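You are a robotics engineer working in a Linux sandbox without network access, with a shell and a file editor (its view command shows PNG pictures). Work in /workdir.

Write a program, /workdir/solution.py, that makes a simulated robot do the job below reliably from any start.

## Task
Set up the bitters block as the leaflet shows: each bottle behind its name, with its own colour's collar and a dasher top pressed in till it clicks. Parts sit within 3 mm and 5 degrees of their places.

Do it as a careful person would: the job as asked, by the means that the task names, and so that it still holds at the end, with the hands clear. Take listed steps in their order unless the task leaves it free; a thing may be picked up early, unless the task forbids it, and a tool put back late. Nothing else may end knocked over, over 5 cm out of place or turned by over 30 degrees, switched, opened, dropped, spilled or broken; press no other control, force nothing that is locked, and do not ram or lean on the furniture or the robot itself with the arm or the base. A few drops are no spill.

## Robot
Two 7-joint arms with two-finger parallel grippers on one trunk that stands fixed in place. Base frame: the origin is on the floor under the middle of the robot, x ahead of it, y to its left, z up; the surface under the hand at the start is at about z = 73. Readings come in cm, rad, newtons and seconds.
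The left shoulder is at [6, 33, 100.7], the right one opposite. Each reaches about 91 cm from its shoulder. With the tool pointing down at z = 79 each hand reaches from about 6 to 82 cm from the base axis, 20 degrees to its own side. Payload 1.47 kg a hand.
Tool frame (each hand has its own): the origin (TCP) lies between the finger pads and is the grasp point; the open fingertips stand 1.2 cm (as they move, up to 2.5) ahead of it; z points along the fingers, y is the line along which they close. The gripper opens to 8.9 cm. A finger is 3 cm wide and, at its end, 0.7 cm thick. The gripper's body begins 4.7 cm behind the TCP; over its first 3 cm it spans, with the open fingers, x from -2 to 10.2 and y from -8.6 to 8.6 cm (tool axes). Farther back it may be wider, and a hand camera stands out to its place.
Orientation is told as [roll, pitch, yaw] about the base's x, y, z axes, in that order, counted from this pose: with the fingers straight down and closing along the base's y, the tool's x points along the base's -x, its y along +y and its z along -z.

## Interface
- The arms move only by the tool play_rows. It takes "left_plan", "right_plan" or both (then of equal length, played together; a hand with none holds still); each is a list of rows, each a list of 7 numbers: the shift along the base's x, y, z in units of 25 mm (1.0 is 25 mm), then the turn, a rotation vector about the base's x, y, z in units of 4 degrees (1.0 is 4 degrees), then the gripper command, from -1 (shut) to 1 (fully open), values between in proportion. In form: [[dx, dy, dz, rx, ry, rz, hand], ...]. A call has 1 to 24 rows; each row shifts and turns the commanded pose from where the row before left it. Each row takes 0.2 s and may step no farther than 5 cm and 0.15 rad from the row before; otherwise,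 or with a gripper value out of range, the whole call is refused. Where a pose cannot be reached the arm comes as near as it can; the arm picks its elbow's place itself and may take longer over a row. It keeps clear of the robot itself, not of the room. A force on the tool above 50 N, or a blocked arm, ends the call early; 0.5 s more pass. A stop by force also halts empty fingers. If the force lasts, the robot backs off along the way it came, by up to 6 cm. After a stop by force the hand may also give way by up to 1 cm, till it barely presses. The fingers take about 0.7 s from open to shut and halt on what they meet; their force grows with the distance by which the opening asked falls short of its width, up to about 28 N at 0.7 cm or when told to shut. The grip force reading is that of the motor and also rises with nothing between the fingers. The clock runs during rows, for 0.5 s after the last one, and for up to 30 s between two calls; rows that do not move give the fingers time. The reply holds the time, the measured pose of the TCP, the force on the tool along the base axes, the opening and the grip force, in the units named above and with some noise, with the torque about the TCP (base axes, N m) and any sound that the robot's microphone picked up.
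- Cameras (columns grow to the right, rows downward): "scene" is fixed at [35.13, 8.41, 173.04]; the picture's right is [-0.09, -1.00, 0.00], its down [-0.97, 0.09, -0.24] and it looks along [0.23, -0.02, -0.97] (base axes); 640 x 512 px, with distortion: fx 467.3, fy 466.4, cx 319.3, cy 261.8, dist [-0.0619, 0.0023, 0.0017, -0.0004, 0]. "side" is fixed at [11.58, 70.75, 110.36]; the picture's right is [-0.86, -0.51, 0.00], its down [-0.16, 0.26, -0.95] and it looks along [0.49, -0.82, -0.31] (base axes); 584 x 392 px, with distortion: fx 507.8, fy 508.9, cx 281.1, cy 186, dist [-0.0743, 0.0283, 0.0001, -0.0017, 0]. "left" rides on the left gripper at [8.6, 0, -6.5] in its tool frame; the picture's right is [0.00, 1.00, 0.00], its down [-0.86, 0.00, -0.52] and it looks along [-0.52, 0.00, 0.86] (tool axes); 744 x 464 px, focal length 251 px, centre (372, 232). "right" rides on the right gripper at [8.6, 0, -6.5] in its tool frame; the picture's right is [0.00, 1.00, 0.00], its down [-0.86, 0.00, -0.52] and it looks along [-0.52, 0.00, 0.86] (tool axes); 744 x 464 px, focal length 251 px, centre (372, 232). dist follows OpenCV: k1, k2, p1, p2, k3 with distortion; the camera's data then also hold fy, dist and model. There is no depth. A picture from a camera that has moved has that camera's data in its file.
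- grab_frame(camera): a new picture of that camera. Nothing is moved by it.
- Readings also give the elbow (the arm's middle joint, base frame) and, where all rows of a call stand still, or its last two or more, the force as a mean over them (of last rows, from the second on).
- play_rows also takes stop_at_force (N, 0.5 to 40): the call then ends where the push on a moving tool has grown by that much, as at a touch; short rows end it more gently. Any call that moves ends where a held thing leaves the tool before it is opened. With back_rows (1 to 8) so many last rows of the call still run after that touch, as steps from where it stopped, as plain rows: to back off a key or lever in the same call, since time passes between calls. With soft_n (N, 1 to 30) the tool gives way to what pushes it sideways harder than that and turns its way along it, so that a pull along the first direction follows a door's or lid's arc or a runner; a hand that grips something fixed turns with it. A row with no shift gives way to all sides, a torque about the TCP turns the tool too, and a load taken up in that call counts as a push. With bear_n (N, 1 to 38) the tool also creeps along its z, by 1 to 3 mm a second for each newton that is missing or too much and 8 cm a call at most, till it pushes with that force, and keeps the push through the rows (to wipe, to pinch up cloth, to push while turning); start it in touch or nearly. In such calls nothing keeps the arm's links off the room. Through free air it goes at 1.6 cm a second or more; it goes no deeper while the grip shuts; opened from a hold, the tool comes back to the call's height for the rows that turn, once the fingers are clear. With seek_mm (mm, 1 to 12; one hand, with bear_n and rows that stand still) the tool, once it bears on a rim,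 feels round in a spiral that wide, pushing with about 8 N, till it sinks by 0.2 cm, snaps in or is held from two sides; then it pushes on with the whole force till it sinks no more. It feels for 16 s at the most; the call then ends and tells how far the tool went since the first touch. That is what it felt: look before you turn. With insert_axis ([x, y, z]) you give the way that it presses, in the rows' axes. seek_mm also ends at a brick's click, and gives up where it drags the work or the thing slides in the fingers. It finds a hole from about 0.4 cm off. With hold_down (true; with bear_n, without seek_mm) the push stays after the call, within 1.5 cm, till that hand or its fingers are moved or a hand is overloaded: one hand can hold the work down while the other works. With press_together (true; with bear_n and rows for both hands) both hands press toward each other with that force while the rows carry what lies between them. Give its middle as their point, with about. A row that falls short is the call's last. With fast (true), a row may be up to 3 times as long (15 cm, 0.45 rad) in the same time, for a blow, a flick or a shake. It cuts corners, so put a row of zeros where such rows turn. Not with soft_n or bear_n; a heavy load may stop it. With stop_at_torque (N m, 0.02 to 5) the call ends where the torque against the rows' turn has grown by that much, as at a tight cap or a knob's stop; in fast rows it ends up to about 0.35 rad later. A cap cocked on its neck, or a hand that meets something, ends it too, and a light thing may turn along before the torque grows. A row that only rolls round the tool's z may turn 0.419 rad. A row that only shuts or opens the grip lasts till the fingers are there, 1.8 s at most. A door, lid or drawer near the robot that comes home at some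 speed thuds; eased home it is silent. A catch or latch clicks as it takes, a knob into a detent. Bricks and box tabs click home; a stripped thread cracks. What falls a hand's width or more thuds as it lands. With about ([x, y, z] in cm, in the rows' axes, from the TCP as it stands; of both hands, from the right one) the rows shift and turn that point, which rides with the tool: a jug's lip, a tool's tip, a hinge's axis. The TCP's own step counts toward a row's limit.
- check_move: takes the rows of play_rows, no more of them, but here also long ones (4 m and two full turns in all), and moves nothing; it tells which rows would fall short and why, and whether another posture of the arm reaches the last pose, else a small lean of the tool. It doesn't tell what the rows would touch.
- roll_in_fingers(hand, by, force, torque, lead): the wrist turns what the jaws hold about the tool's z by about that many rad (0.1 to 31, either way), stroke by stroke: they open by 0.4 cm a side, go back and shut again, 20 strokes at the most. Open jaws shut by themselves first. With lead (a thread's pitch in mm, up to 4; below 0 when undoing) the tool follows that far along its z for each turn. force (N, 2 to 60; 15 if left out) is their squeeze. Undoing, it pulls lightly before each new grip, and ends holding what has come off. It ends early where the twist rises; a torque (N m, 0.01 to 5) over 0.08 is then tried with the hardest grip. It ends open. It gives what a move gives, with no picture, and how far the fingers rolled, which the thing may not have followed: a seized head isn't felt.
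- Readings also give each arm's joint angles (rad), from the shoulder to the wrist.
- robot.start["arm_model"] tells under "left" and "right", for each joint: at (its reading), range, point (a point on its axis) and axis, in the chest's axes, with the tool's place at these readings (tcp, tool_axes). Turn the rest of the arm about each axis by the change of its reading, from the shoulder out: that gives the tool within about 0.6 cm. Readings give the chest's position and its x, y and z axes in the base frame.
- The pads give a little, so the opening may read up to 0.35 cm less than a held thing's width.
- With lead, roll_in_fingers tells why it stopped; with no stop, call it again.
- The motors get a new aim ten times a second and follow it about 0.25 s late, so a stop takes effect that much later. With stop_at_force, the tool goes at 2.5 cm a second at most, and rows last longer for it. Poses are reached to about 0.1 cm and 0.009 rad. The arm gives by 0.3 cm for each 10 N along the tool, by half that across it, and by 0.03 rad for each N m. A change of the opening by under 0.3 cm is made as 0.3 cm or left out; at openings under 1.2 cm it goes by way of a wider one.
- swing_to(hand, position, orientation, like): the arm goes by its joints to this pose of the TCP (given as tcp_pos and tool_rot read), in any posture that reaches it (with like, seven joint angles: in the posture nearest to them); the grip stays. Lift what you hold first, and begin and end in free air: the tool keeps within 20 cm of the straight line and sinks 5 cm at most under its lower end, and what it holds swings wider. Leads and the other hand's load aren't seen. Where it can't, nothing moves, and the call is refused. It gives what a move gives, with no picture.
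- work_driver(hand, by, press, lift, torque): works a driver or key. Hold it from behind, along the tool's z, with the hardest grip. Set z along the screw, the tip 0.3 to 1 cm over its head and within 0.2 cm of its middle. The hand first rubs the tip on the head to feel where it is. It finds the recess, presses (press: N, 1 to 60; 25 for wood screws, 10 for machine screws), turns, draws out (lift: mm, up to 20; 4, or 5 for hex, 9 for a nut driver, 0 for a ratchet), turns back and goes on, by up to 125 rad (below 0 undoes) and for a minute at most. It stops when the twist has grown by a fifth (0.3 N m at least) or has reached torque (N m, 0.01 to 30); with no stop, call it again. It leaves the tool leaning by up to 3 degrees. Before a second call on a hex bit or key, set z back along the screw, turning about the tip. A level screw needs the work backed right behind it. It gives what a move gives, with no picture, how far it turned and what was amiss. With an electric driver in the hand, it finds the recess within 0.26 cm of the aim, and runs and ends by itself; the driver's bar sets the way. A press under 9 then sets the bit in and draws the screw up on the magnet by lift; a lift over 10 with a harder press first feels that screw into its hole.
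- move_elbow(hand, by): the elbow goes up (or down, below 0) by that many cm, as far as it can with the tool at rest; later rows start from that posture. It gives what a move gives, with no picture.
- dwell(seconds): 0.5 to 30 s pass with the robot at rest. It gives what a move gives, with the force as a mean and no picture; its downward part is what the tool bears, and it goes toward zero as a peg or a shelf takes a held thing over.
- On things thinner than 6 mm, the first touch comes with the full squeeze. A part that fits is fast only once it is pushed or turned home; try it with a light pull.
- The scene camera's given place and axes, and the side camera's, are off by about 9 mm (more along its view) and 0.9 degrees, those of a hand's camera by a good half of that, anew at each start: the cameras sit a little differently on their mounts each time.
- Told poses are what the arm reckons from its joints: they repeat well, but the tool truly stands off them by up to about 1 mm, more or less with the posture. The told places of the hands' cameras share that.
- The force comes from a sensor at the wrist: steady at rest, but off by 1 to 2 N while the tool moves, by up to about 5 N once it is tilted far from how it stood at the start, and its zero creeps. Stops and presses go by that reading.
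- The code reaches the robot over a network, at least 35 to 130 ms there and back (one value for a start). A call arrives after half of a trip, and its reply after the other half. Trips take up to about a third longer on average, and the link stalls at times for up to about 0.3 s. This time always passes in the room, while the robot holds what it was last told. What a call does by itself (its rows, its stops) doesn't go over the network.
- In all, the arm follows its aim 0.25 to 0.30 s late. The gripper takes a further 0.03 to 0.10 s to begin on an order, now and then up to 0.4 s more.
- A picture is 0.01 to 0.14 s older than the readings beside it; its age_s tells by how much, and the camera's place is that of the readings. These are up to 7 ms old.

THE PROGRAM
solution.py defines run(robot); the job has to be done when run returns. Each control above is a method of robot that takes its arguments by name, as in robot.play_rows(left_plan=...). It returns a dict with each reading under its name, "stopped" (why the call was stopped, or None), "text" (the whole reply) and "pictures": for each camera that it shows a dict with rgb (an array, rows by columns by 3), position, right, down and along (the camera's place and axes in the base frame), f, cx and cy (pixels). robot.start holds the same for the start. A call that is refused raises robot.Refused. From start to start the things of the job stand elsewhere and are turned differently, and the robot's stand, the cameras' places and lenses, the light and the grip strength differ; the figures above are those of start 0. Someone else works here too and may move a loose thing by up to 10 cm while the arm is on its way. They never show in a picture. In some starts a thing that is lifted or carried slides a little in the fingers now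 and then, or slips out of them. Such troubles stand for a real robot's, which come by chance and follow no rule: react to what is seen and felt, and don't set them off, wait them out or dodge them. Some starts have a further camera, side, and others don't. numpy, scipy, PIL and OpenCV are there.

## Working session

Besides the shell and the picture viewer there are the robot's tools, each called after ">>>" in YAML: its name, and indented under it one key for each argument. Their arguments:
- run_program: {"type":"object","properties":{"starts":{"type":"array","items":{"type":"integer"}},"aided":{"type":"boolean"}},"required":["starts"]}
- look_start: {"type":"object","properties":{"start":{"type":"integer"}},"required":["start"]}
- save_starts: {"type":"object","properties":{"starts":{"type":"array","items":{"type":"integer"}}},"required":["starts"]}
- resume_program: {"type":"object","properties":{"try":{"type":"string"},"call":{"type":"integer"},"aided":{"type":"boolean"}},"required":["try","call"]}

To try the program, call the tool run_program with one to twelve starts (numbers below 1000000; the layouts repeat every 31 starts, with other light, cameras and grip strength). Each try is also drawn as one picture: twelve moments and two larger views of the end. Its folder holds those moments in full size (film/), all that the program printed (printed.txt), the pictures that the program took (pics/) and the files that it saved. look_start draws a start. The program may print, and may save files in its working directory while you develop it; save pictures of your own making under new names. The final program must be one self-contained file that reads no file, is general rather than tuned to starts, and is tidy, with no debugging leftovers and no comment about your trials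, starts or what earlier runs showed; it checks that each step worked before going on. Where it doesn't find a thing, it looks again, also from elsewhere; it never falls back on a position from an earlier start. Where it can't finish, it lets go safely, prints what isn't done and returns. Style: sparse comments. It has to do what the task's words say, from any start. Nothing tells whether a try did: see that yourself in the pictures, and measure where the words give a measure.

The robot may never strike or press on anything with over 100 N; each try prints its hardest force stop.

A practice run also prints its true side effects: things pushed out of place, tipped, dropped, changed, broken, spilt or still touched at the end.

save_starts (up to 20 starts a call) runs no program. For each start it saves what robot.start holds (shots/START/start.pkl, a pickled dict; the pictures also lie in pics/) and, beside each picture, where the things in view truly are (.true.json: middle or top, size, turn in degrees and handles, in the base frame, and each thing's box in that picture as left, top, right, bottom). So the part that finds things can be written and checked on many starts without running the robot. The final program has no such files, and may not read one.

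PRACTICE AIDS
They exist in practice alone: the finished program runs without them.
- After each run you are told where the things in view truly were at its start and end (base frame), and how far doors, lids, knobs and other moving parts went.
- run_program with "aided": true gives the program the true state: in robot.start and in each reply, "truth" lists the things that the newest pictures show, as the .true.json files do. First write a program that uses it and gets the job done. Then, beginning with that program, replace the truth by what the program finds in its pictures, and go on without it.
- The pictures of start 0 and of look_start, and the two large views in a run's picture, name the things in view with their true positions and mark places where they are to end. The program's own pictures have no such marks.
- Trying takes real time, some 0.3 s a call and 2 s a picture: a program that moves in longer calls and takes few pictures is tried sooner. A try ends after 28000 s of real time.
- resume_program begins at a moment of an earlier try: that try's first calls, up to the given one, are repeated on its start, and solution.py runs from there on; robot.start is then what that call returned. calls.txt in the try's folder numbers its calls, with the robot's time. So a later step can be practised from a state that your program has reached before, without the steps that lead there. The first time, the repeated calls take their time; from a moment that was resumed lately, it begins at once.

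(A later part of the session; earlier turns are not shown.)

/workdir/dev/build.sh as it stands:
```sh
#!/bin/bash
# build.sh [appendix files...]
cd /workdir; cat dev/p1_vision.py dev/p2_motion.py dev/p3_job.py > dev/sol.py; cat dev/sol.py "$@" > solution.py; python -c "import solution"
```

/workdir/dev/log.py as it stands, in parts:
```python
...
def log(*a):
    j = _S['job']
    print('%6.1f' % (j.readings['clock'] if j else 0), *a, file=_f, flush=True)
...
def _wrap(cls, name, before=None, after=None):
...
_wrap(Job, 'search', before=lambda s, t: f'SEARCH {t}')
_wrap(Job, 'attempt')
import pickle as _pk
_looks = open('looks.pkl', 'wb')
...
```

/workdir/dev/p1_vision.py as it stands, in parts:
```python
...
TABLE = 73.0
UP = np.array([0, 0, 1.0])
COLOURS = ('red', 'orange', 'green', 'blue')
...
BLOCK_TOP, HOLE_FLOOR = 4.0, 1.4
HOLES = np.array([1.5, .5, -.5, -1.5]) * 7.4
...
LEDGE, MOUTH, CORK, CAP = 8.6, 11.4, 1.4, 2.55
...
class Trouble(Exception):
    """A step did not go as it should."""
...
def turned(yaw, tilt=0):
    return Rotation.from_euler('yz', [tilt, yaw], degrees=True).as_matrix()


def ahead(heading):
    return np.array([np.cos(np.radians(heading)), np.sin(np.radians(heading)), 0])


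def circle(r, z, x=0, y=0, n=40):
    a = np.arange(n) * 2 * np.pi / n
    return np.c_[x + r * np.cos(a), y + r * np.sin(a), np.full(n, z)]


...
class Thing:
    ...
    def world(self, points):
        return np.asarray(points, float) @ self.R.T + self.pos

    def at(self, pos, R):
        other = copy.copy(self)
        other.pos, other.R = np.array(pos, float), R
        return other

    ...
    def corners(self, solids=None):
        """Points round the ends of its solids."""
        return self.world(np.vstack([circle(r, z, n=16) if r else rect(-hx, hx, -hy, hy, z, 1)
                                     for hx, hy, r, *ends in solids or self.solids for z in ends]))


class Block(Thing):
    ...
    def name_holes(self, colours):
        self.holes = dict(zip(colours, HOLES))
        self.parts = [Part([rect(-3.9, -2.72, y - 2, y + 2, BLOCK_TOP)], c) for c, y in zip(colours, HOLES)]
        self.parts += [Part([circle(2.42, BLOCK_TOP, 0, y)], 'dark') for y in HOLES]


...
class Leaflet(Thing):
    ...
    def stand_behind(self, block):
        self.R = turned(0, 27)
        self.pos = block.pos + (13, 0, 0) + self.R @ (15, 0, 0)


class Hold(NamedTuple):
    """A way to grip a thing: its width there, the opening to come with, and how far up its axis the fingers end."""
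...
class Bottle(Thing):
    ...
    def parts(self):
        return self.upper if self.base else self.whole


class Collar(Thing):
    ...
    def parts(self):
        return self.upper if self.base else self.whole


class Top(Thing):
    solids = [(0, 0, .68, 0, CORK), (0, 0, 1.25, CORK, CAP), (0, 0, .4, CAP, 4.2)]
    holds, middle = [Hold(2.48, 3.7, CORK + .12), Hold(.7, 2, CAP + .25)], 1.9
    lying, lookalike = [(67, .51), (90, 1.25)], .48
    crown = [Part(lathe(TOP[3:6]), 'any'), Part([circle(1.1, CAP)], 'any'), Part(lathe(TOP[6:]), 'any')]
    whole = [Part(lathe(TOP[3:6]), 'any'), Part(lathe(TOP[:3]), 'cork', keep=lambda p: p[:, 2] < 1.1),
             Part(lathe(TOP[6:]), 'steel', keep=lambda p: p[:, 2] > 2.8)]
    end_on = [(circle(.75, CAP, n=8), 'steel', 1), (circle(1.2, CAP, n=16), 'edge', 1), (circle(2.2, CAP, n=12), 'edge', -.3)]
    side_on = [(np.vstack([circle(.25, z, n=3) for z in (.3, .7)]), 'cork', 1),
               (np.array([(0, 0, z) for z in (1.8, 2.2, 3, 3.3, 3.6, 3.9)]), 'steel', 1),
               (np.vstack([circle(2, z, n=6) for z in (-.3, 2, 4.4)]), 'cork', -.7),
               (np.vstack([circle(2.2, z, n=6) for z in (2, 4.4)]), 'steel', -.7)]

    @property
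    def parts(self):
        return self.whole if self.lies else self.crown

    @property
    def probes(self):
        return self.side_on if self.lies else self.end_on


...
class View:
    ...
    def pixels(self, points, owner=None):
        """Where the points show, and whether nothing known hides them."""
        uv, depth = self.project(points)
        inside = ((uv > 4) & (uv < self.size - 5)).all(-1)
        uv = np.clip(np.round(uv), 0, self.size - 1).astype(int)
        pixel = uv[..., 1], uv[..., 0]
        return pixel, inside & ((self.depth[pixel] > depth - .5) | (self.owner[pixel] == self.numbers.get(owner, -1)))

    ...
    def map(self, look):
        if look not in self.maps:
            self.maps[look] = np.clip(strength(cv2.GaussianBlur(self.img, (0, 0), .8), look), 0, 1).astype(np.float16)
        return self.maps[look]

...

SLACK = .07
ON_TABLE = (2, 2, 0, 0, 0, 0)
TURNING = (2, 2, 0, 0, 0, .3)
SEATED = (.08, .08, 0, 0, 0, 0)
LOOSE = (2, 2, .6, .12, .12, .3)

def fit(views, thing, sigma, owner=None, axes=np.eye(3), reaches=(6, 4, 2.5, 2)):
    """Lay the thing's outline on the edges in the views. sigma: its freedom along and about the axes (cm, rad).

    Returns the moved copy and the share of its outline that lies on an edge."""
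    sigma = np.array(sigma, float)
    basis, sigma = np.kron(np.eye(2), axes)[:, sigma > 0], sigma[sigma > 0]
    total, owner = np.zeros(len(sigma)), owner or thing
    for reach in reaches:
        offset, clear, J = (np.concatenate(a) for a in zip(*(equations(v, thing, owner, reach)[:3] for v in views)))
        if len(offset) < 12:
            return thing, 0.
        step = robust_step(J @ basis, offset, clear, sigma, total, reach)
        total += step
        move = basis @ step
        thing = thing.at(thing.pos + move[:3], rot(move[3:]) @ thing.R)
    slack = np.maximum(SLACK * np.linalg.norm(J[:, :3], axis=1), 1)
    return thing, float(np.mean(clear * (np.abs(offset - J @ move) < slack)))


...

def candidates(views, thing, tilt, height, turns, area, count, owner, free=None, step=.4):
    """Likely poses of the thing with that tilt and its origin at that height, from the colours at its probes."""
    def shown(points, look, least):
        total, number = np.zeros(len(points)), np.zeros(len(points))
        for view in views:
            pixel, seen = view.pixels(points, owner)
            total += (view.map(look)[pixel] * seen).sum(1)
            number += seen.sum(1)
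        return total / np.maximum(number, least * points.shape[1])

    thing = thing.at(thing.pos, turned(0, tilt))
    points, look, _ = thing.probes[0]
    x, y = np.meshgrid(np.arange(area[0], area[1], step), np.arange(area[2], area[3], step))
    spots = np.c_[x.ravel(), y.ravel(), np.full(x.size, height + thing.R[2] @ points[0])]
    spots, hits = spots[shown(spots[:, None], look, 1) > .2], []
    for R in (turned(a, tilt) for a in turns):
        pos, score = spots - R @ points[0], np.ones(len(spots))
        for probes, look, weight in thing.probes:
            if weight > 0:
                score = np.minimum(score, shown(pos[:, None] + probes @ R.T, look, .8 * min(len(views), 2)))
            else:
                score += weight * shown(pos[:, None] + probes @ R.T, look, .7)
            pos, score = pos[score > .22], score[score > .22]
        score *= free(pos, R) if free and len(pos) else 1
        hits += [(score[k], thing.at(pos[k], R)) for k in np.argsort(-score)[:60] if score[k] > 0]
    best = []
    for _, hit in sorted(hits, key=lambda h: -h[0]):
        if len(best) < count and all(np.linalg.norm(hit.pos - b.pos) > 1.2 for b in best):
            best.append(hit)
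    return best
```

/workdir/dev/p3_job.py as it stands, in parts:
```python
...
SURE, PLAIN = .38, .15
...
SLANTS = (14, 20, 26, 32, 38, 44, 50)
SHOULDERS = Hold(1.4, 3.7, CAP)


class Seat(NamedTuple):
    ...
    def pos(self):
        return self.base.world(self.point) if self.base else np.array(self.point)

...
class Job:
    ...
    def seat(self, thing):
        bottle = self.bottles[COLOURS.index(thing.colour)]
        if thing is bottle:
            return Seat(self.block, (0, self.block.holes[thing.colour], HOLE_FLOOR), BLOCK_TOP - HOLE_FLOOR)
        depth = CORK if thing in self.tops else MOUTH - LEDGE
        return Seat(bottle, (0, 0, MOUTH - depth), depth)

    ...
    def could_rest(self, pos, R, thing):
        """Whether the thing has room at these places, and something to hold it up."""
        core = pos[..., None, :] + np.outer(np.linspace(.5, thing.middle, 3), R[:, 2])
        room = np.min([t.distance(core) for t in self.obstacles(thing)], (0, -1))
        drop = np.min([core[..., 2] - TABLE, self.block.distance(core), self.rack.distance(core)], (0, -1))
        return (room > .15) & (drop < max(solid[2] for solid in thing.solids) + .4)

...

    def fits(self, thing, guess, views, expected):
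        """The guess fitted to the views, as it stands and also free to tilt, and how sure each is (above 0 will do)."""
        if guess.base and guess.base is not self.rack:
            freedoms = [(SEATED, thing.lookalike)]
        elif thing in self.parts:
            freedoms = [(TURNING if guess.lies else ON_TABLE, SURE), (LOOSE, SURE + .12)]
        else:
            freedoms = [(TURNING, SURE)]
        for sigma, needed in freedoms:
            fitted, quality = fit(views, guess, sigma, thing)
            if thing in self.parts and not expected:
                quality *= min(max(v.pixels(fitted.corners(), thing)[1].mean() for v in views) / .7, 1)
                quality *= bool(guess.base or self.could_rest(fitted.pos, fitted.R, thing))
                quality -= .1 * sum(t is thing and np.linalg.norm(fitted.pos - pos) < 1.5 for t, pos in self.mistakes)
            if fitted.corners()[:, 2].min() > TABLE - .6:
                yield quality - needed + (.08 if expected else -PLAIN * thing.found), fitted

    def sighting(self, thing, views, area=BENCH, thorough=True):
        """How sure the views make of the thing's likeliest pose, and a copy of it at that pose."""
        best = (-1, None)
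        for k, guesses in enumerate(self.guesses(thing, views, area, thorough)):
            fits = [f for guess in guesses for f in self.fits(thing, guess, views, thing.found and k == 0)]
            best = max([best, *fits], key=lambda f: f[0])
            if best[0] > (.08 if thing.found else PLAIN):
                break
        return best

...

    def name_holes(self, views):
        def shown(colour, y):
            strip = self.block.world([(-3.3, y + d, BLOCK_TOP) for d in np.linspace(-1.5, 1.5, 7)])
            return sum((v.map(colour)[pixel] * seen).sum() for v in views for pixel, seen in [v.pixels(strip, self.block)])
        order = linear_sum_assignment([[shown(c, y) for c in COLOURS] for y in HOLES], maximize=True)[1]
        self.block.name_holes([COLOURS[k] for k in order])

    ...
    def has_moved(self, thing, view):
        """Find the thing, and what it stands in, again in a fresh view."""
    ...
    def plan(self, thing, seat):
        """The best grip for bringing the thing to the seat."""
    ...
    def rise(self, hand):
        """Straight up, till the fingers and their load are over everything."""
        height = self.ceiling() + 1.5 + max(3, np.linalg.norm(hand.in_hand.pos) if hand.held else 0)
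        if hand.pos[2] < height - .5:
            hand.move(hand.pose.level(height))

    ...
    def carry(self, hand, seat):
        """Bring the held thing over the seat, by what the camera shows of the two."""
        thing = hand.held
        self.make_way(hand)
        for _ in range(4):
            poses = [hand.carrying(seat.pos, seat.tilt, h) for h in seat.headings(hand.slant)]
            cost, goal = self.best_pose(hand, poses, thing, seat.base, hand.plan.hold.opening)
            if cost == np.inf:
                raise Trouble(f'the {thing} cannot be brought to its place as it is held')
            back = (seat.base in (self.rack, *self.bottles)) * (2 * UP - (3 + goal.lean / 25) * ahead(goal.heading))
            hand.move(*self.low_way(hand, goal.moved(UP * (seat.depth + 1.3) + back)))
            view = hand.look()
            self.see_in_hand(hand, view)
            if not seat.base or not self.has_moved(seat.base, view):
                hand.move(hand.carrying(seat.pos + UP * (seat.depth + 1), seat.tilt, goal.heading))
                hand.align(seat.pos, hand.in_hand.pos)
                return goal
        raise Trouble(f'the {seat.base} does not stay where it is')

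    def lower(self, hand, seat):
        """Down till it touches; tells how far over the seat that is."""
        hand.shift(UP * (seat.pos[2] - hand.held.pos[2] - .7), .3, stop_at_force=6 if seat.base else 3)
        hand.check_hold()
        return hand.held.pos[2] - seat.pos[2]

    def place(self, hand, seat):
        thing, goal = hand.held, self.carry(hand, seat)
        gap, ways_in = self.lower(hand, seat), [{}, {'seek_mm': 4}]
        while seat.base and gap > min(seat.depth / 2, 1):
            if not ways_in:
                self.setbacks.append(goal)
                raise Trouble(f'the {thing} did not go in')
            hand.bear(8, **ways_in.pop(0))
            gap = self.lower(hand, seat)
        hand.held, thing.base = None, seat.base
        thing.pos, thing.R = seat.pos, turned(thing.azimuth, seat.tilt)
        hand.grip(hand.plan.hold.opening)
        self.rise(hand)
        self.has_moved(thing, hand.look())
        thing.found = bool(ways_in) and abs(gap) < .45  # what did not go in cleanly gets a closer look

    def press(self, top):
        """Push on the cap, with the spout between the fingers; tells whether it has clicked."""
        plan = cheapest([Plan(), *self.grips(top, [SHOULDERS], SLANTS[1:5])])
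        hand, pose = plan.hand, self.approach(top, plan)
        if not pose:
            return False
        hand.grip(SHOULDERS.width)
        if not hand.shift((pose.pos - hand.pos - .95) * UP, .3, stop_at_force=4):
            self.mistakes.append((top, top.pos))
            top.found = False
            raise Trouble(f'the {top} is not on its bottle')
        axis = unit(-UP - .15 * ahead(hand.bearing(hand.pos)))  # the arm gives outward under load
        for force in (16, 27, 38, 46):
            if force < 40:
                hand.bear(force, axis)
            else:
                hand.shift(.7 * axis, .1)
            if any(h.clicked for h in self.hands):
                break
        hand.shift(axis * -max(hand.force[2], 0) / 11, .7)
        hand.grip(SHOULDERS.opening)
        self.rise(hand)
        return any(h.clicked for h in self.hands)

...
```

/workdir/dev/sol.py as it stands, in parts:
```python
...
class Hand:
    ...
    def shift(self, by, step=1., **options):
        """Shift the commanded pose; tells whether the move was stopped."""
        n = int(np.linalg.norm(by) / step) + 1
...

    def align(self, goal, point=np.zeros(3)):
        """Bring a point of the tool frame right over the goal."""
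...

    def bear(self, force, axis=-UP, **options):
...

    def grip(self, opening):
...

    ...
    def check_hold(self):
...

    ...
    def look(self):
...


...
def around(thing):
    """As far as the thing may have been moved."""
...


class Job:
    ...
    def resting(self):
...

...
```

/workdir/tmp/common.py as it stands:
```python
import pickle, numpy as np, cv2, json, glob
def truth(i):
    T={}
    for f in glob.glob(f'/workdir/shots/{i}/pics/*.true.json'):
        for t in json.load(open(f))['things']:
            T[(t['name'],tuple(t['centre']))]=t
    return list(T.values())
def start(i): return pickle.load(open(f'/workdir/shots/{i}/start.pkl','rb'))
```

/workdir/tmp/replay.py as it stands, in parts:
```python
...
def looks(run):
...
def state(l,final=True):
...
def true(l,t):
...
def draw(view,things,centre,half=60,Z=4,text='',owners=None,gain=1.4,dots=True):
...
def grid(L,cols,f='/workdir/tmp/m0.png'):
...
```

```bash
cd /workdir && python - <<'E'
p='dev/p1_vision.py'; s=open(p).read()
s=s.replace("SLACK = .07\n","")
s=s.replace("    slack = np.maximum(SLACK * np.linalg.norm(J[:, :3], axis=1), 1)\n","    slack = np.maximum(.06 * np.linalg.norm(J[:, :3], axis=1), 1)\n")
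s=s.replace("LOOSE = (2, 2, .6, .12, .12, .3)","TILTING = (2, 2, 0, .12, .12, .3)\nLOOSE = (2, 2, .6, .12, .12, .3)")
old=s[s.index("def candidates("):s.index("    thing = thing.at(thing.pos, turned(0, tilt))")]
s=s.replace(old,'''def shown(views, points, look, owner, least=.5):
    """How much of that look the views show at each set of points, each taken as seen least times or more."""
    total = number = 0
    for view in views:
        pixel, seen = view.pixels(points, owner)
        total, number = total + (view.map(look)[pixel] * seen).sum(-1, float), number + seen.sum(-1)
    return total / np.maximum(number, least * points.shape[-2])


def candidates(views, thing, tilt, height, turns, area, count, owner, free=None, step=.4):
    """Likely poses of the thing with that tilt and its origin at that height, from the colours at its probes."""
''')
s=s.replace("spots[shown(spots[:, None], look, 1) > .2], []","spots[shown(views, spots[:, None], look, owner, 1) > .2], []")
old=s[s.index("            if weight > 0:\n"):s.index("            pos, score = pos[score > .22]")]
s=s.replace(old,'''            points = pos[:, None] + probes @ R.T
            if weight > 0:
                score = np.minimum(score, shown(views, points, look, owner, .8 * min(len(views), 2)))
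            else:
                score += weight * shown(views, points, look, owner, .7)
''')
s=s.replace("    points, look, _ = thing.probes[0]\n","    (first, *_), look, _ = thing.probes[0]\n").replace("thing.R[2] @ points[0]","thing.R[2] @ first").replace("spots - R @ points[0]","spots - R @ first")
s=s.replace("[(67, .51), (90, 1.25)], .48","[(67, .51), (90, 1.25)], .38")
s=s.replace("    end_on = [(circle(.75, CAP, n=8), 'steel', 1),","    face = np.vstack([circle(.6, CAP, n=8), circle(.95, CAP, n=8)])\n    end_on = [(face, 'steel', 1),")
open(p,'w').write(s)

p='dev/p3_job.py'; s=open(p).read()
old=s[s.index("    def fits(self"):s.index("    def sighting(")]
s=s.replace(old,'''    def fits(self, thing, guess, views, expected):
        """The guess fitted to the views, as it would rest and also free to tilt, and how sure each is (above 0 will do)."""
        if guess.base and guess.base is not self.rack:
            trials = [(guess, SEATED, thing.lookalike)]
        elif thing in self.parts:
            trials = [(guess, TURNING, SURE) if guess.lies else (guess.at(guess.pos, np.eye(3)), ON_TABLE, SURE),
                      (guess, LOOSE if len(views) > 1 else TILTING, SURE + .12)]
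        else:
            trials = [(guess, TURNING, SURE)]
        for start, sigma, needed in trials:
            fitted, quality = fit(views, start, sigma, thing)
            if thing in self.tops and guess.base in self.bottles:  # an open bottle shows its colour there
                quality -= 2 * shown(views, fitted.world(Top.face), guess.base.colour, thing)
            if thing in self.parts and not expected:
                quality *= min(max(v.pixels(fitted.corners(), thing)[1].mean() for v in views) / .7, 1)
                quality *= bool(guess.base or self.could_rest(fitted.pos, fitted.R, thing))
                quality -= .06 * sum(t is thing and np.linalg.norm(fitted.pos - pos) < 1.5 for t, pos in self.mistakes)
            if fitted.corners()[:, 2].min() > TABLE - .6:
                yield quality - needed + (.08 if expected else -PLAIN * thing.found), fitted

''')
old=s[s.index("    def name_holes(self, views)"):s.index("        self.block.name_holes([COLOURS")]
s=s.replace(old,'''    def name_holes(self, views):
        strips = self.block.world([[(-3.3, y + d, BLOCK_TOP) for d in np.linspace(-1.5, 1.5, 7)] for y in HOLES])
        order = linear_sum_assignment(np.transpose([shown(views, strips, c, self.block) for c in COLOURS]), maximize=True)[1]
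''')
s=s.replace("""                hand.align(seat.pos, hand.in_hand.pos)
                return goal""","""                return goal""")
old=s[s.index("    def lower(self"):s.index("    def press(self")]
s=s.replace(old,'''    def lower(self, hand, seat):
        """Down till it touches; tells how far over the seat that is."""
        hand.shift(UP * (seat.pos[2] - hand.held.pos[2] - .7), .22, stop_at_force=5 if seat.base else 3)
        hand.check_hold()
        return hand.held.pos[2] - seat.pos[2]

    def insert(self, hand, seat):
        """Tells whether the held thing went in. Where it stays on the rim, it is lifted and tried a little to one side."""
        for step in SIDESTEPS:
            hand.align(seat.pos + turned(hand.heading) @ step, hand.in_hand.pos)
            if self.lower(hand, seat) < .5 or not seat.base:
                return True
            hand.bear(8)
            if self.lower(hand, seat) < min(seat.depth / 2, 1):
                return True
            hand.shift(.7 * UP)
        return False

    def place(self, hand, seat):
        thing, goal = hand.held, self.carry(hand, seat)
        if not self.insert(hand, seat):
            self.setbacks.append(goal)
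            raise Trouble(f'the {thing} did not go in')
        clean = np.linalg.norm(thing.pos - seat.pos) < .55
        hand.held, thing.base = None, seat.base
        thing.pos, thing.R = seat.pos, turned(thing.azimuth, seat.tilt)
        hand.grip(hand.plan.hold.opening)
        self.rise(hand)
        self.has_moved(thing, hand.look())
        thing.found = clean  # else it gets a closer look

''')
s=s.replace("SHOULDERS = Hold(1.4, 3.7, CAP)\n","SHOULDERS = Hold(1.4, 3.7, CAP)\nSIDESTEPS = [np.zeros(3)] + [.26 * ahead(a) for a in (180, 0, 120, 300, 240, 60)]\n")
open(p,'w').write(s)
E
dev/build.sh; cd tmp; cat track.py | head -40; python - <<'E'
import pickle,numpy as np
R=pickle.load(open('rel.pkl','rb'))
S=[r for r in R if r[2]=='Top' and max(abs(r[6]).max(),abs(r[9]).max(),abs(r[8]).max())<.6]
print([tuple((r[6]-r[9])[:2].round(2).tolist()) for r in S if np.linalg.norm((r[6]-r[9])[:2])>.18])
E
```

```text
"""Replay the tracking on recorded looks: false alarms."""
from replay import *
from multiprocessing import Pool
def one(run):
    out=[]; n=0
    for l in looks(run)[10:]:
        if len(l['holes'])<4: continue
        j,h,v=state(l); j.leaflet.stand_behind(j.block)
        if any(np.linalg.norm(true(l,t))>1 for t in j.resting()) or not all(t.found for t in j.parts): continue
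        for t in j.resting():
            near=np.linalg.norm(t.pos-v.pos)<34 and v.pixels(t.corners(),t)[1].mean()>.8 and not t.base
            target=np.linalg.norm((t.pos-v.tool_pos)[:2])<5 and t in j.parts
            if near or target:
                su,f=j.sighting(t,[v],around(t)); n+=1
                if (target and su<.05) or (su>0 and f.moved_from(t)): out.append(f'{run} k{l["k"]} {t} base {t.base} su {su:.2f} moved {f and f.moved_from(t)} held {h.held} vis {v.pixels(t.corners(),t)[1].mean():.2f} d {np.linalg.norm((t.pos-v.tool_pos)[:2]):.1f}')
    return n,out
if __name__=='__main__':
    R=Pool(2).map(one,sys.argv[1:])
    print(sum(r[0] for r in R)); print('\n'.join(sum((r[1] for r in R),[])))
[(-0.04, 0.2), (-0.16, 0.13), (-0.27, 0.04), (-0.15, 0.11), (-0.17, 0.12), (-0.16, 0.13), (-0.21, -0.16), (-0.22, -0.24), (-0.31, 0.05), (-0.24, -0.07), (-0.18, 0.07), (-0.24, 0.07), (0.2, 0.02), (-0.18, 0.01), (0.12, 0.17), (-0.13, 0.15), (-0.19, 0.18), (-0.21, 0.05)]
```

```bash
cd /workdir/tmp; python track.py $(cd ../runs; ls -d 016_start* 015_start*) ; cat > t3.py <<'E'
from replay import *
from multiprocessing import Pool
def one(run):
    out=[]; n=0
    for l in looks(run)[10:]:
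        if len(l['holes'])<4: continue
        j,h,v=state(l); j.leaflet.stand_behind(j.block)
        for t in j.resting():
            if t in j.parts and np.linalg.norm((t.pos-v.tool_pos)[:2])<3 and not t.lies and not (t.base and t.base is not j.rack) and t.tilt<1:
                su,f=j.sighting(t,[v],around(t)); n+=1
                if f is None or f.tilt>1 or su<.08: out.append(f'{run} k{l["k"]} {t} su {su:.2f} tilt {f and f.tilt:.0f} {f and f.pos-t.pos}')
    return n,out
if __name__=='__main__':
    R=Pool(2).map(one,[r.split('/')[-2] for p in ('015','016','018') for r in sorted(glob.glob(f'../runs/{p}_*/looks.pkl'))])
    print(sum(r[0] for r in R)); print('\n'.join(sum((r[1] for r in R),[])))
E
python t3.py
```

```text
2693
015_start12 k28 red bottle base block su 0.01 moved False held red collar vis 1.00 d 3.8
015_start16 k30 red collar base red bottle su -0.18 moved False held None vis 0.69 d 0.1
015_start16 k31 red bottle base None su 0.24 moved True held None vis 1.00 d 8.7
015_start16 k46 green collar base green bottle su -0.34 moved False held blue collar vis 0.00 d 4.6
015_start18 k18 blue top base None su 0.21 moved True held orange bottle vis 0.81 d 14.8
015_start18 k34 blue top base None su 0.33 moved True held orange collar vis 1.00 d 13.3
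015_start18 k45 blue top base None su 0.07 moved True held None vis 1.00 d 7.5
015_start18 k110 blue top base None su 0.36 moved True held red top vis 1.00 d 19.7
015_start18 k114 blue top base None su 0.08 moved True held None vis 1.00 d 4.2
015_start19 k62 green bottle base block su -0.25 moved False held blue top vis 0.04 d 3.6
015_start19 k62 green collar base green bottle su -0.34 moved False held blue top vis 0.00 d 3.6
015_start19 k62 green top base green bottle su -0.30 moved False held blue top vis 0.02 d 3.5
015_start7 k59 orange collar base orange bottle su -0.34 moved False held green top vis 0.00 d 3.8
015_start7 k59 orange top base orange bottle su -0.30 moved False held green top vis 0.00 d 3.7
015_start7 k65 green bottle base block su -0.25 moved False held blue top vis 0.02 d 3.5
015_start7 k65 green collar base green bottle su -0.34 moved False held blue top vis 0.00 d 3.4
015_start7 k65 green top base green bottle su -0.30 moved False held blue top vis 0.00 d 3.5
015_start9 k40 orange collar base orange bottle su -0.34 moved False held green collar vis 0.00 d 4.7
016_start0 k67 blue top base None su 0.05 moved False held None vis 1.00 d 3.3
016_start16 k44 green collar base green bottle su -0.34 moved False held blue collar vis 0.03 d 4.7
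016_start16 k66 green bottle base block su -0.25 moved False held blue top vis 0.03 d 3.4
016_start16 k66 green collar base green bottle su -0.34 moved False held blue top vis 0.00 d 3.4
016_start18 k35 red bottle base block su -0.02 moved False held red collar vis 1.00 d 4.2
016_start21 k53 red collar base red bottle su 0.04 moved False held None vis 0.56 d 0.1
016_start24 k34 green bottle base block su -0.25 moved False held orange collar vis 0.05 d 4.3
016_start24 k40 blue bottle base block su -0.25 moved False held green collar vis 0.07 d 4.3
016_start28 k30 red bottle base block su 0.04 moved False held red collar vis 1.00 d 3.7
016_start30 k38 green bottle base block su -0.25 moved False held orange collar vis 0.01 d 4.5
928
015_start14 k85 green top su -0.30 tilt 0 [-0.   -0.29  0.  ]
015_start14 k135 orange top su 0.34 tilt 9 [0.08 0.47 0.  ]
015_start16 k30 red bottle su 0.25 tilt 3 [-0.29 -0.33  0.  ]
015_start16 k41 green collar su 0.56 tilt 15 [-0.26 -0.11  0.  ]
015_start7 k72 blue top su -0.15 tilt 0 [-0.73 -0.07  0.  ]
016_start16 k39 green collar su 0.51 tilt 15 [-0.21 -0.09  0.  ]
016_start25 k14 green bottle su 0.38 tilt 1 [-0.13  0.27  0.  ]
016_start27 k41 green collar su 0.52 tilt 6 [-0.11 -0.03  0.  ]
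016_start30 k36 orange collar su 0.52 tilt 8 [0.05 0.06 0.  ]
018_start100 k15 orange bottle su 0.35 tilt 1 [-0.13 -0.01  0.  ]
018_start100 k18 green bottle su 0.38 tilt 1 [-0.32  0.04  0.  ]
018_start100 k60 orange top su 0.28 tilt 4 [ 0.07 -0.17  0.  ]
018_start105 k62 blue top su 0.29 tilt 7 [-0.15  0.15  0.  ]
018_start107 k37 green collar su 0.55 tilt 5 [-0.22 -0.02  0.  ]
018_start109 k22 blue bottle su 0.50 tilt 1 [-0.07  0.05  0.  ]
```

```bash
cd /workdir/tmp; cat > t2.py <<'E'
from replay import *
ims=[]
for run,k,n in (('015_start16',41,6),('016_start16',39,6),('016_start27',41,6),('016_start30',36,5),('018_start107',37,6),('018_start100',60,9),('018_start105',62,11),('015_start16',30,0)):
    l=looks(run)[k]; j,h,v=state(l); t=j.parts[n]
    f,q=fit([v],t,ON_TABLE,t); f2,q2=fit([v],t,TILTING,t); print(run,k,t.pos,round(q,2),round(q2,2),round(f2.tilt),true(l,f),true(l,f2))
    ims.append(draw(v,[f],f.world([0,0,t.middle]),50,3,f'{run[4:]}:{k} {q:.2f}',[t]))
grid(ims,4)
E
python t2.py
```

```text
015_start16 41 [52.52  3.62 73.  ] 0.76 0.98 15 [-0.08 -0.05  0.05] [-0.19 -0.11  0.03]
016_start16 39 [52.5   3.61 73.  ] 0.75 0.93 15 [-0.06 -0.04  0.05] [-0.16 -0.1   0.03]
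016_start27 41 [44.17 14.04 73.  ] 0.79 0.94 6 [0.04 0.04 0.05] [0.02 0.03 0.05]
016_start30 36 [46.   26.13 73.  ] 0.79 0.94 8 [0.   0.13 0.05] [-0.01  0.11  0.04]
018_start107 37 [55.61 16.05 73.  ] 0.84 0.97 5 [nan nan nan] [nan nan nan]
018_start100 60 [ 50.   -16.58  73.6 ] 0.55 0.7 4 [nan nan nan] [nan nan nan]
018_start105 62 [46.1  -8.37 73.6 ] 0.59 0.71 7 [nan nan nan] [nan nan nan]
015_start16 30 [61.28  4.4  75.9 ] 0.45 0.67 3 [nan nan nan] [nan nan nan]
```

View /workdir/tmp/m0.png

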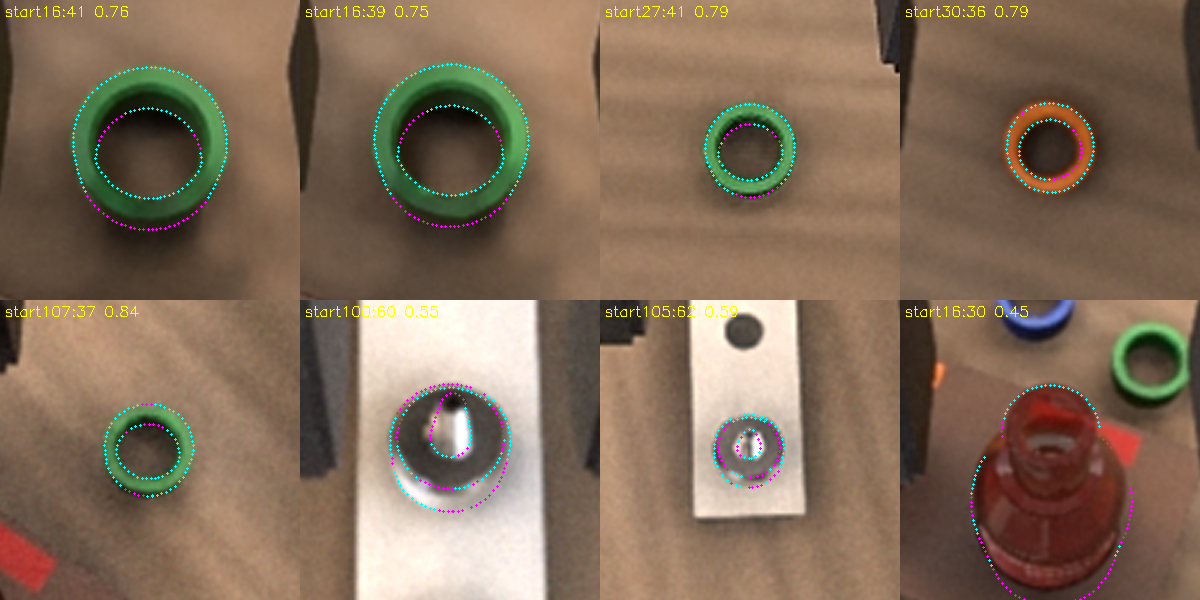

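```bash
cd /workdir && python - <<'E'
p='dev/p3_job.py'; s=open(p).read()
s=s.replace("""                yield quality - needed + (.08 if expected else -PLAIN * thing.found), fitted
""","""                yield quality - needed + (.08 if expected else -PLAIN * thing.found), fitted
            if quality > SURE + PLAIN:
                return
""")
s=s.replace("(guess, LOOSE if len(views) > 1 else TILTING, SURE + .12)]","(guess, LOOSE if len(views) > 1 else TILTING, SURE + PLAIN)]")
s=s.replace('''"""The guess fitted to the views, as it would rest and also free to tilt, and how sure each is (above 0 will do)."""''','''"""The guess fitted as it would rest and, failing that, free to tilt, and how sure each is (above 0 will do)."""''')
open(p,'w').write(s)
p='dev/log.py'; s=open(p).read()
s=s.replace("_wrap(Job, 'attempt')","_wrap(Job, 'attempt')\n_wrap(Job, 'insert', after=lambda r, s, h, seat: f' inserted {r}')")
open(p,'w').write(s)
E
dev/build.sh dev/log.py; rm -f log.txt looks.pkl; cd tmp; python t3.py
```

```text
928
015_start14 k85 green top su -0.30 tilt 0 [-0.   -0.29  0.  ]
015_start16 k30 red bottle su 0.22 tilt 3 [-0.29 -0.33  0.  ]
015_start7 k72 blue top su -0.15 tilt 0 [-0.73 -0.07  0.  ]
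```

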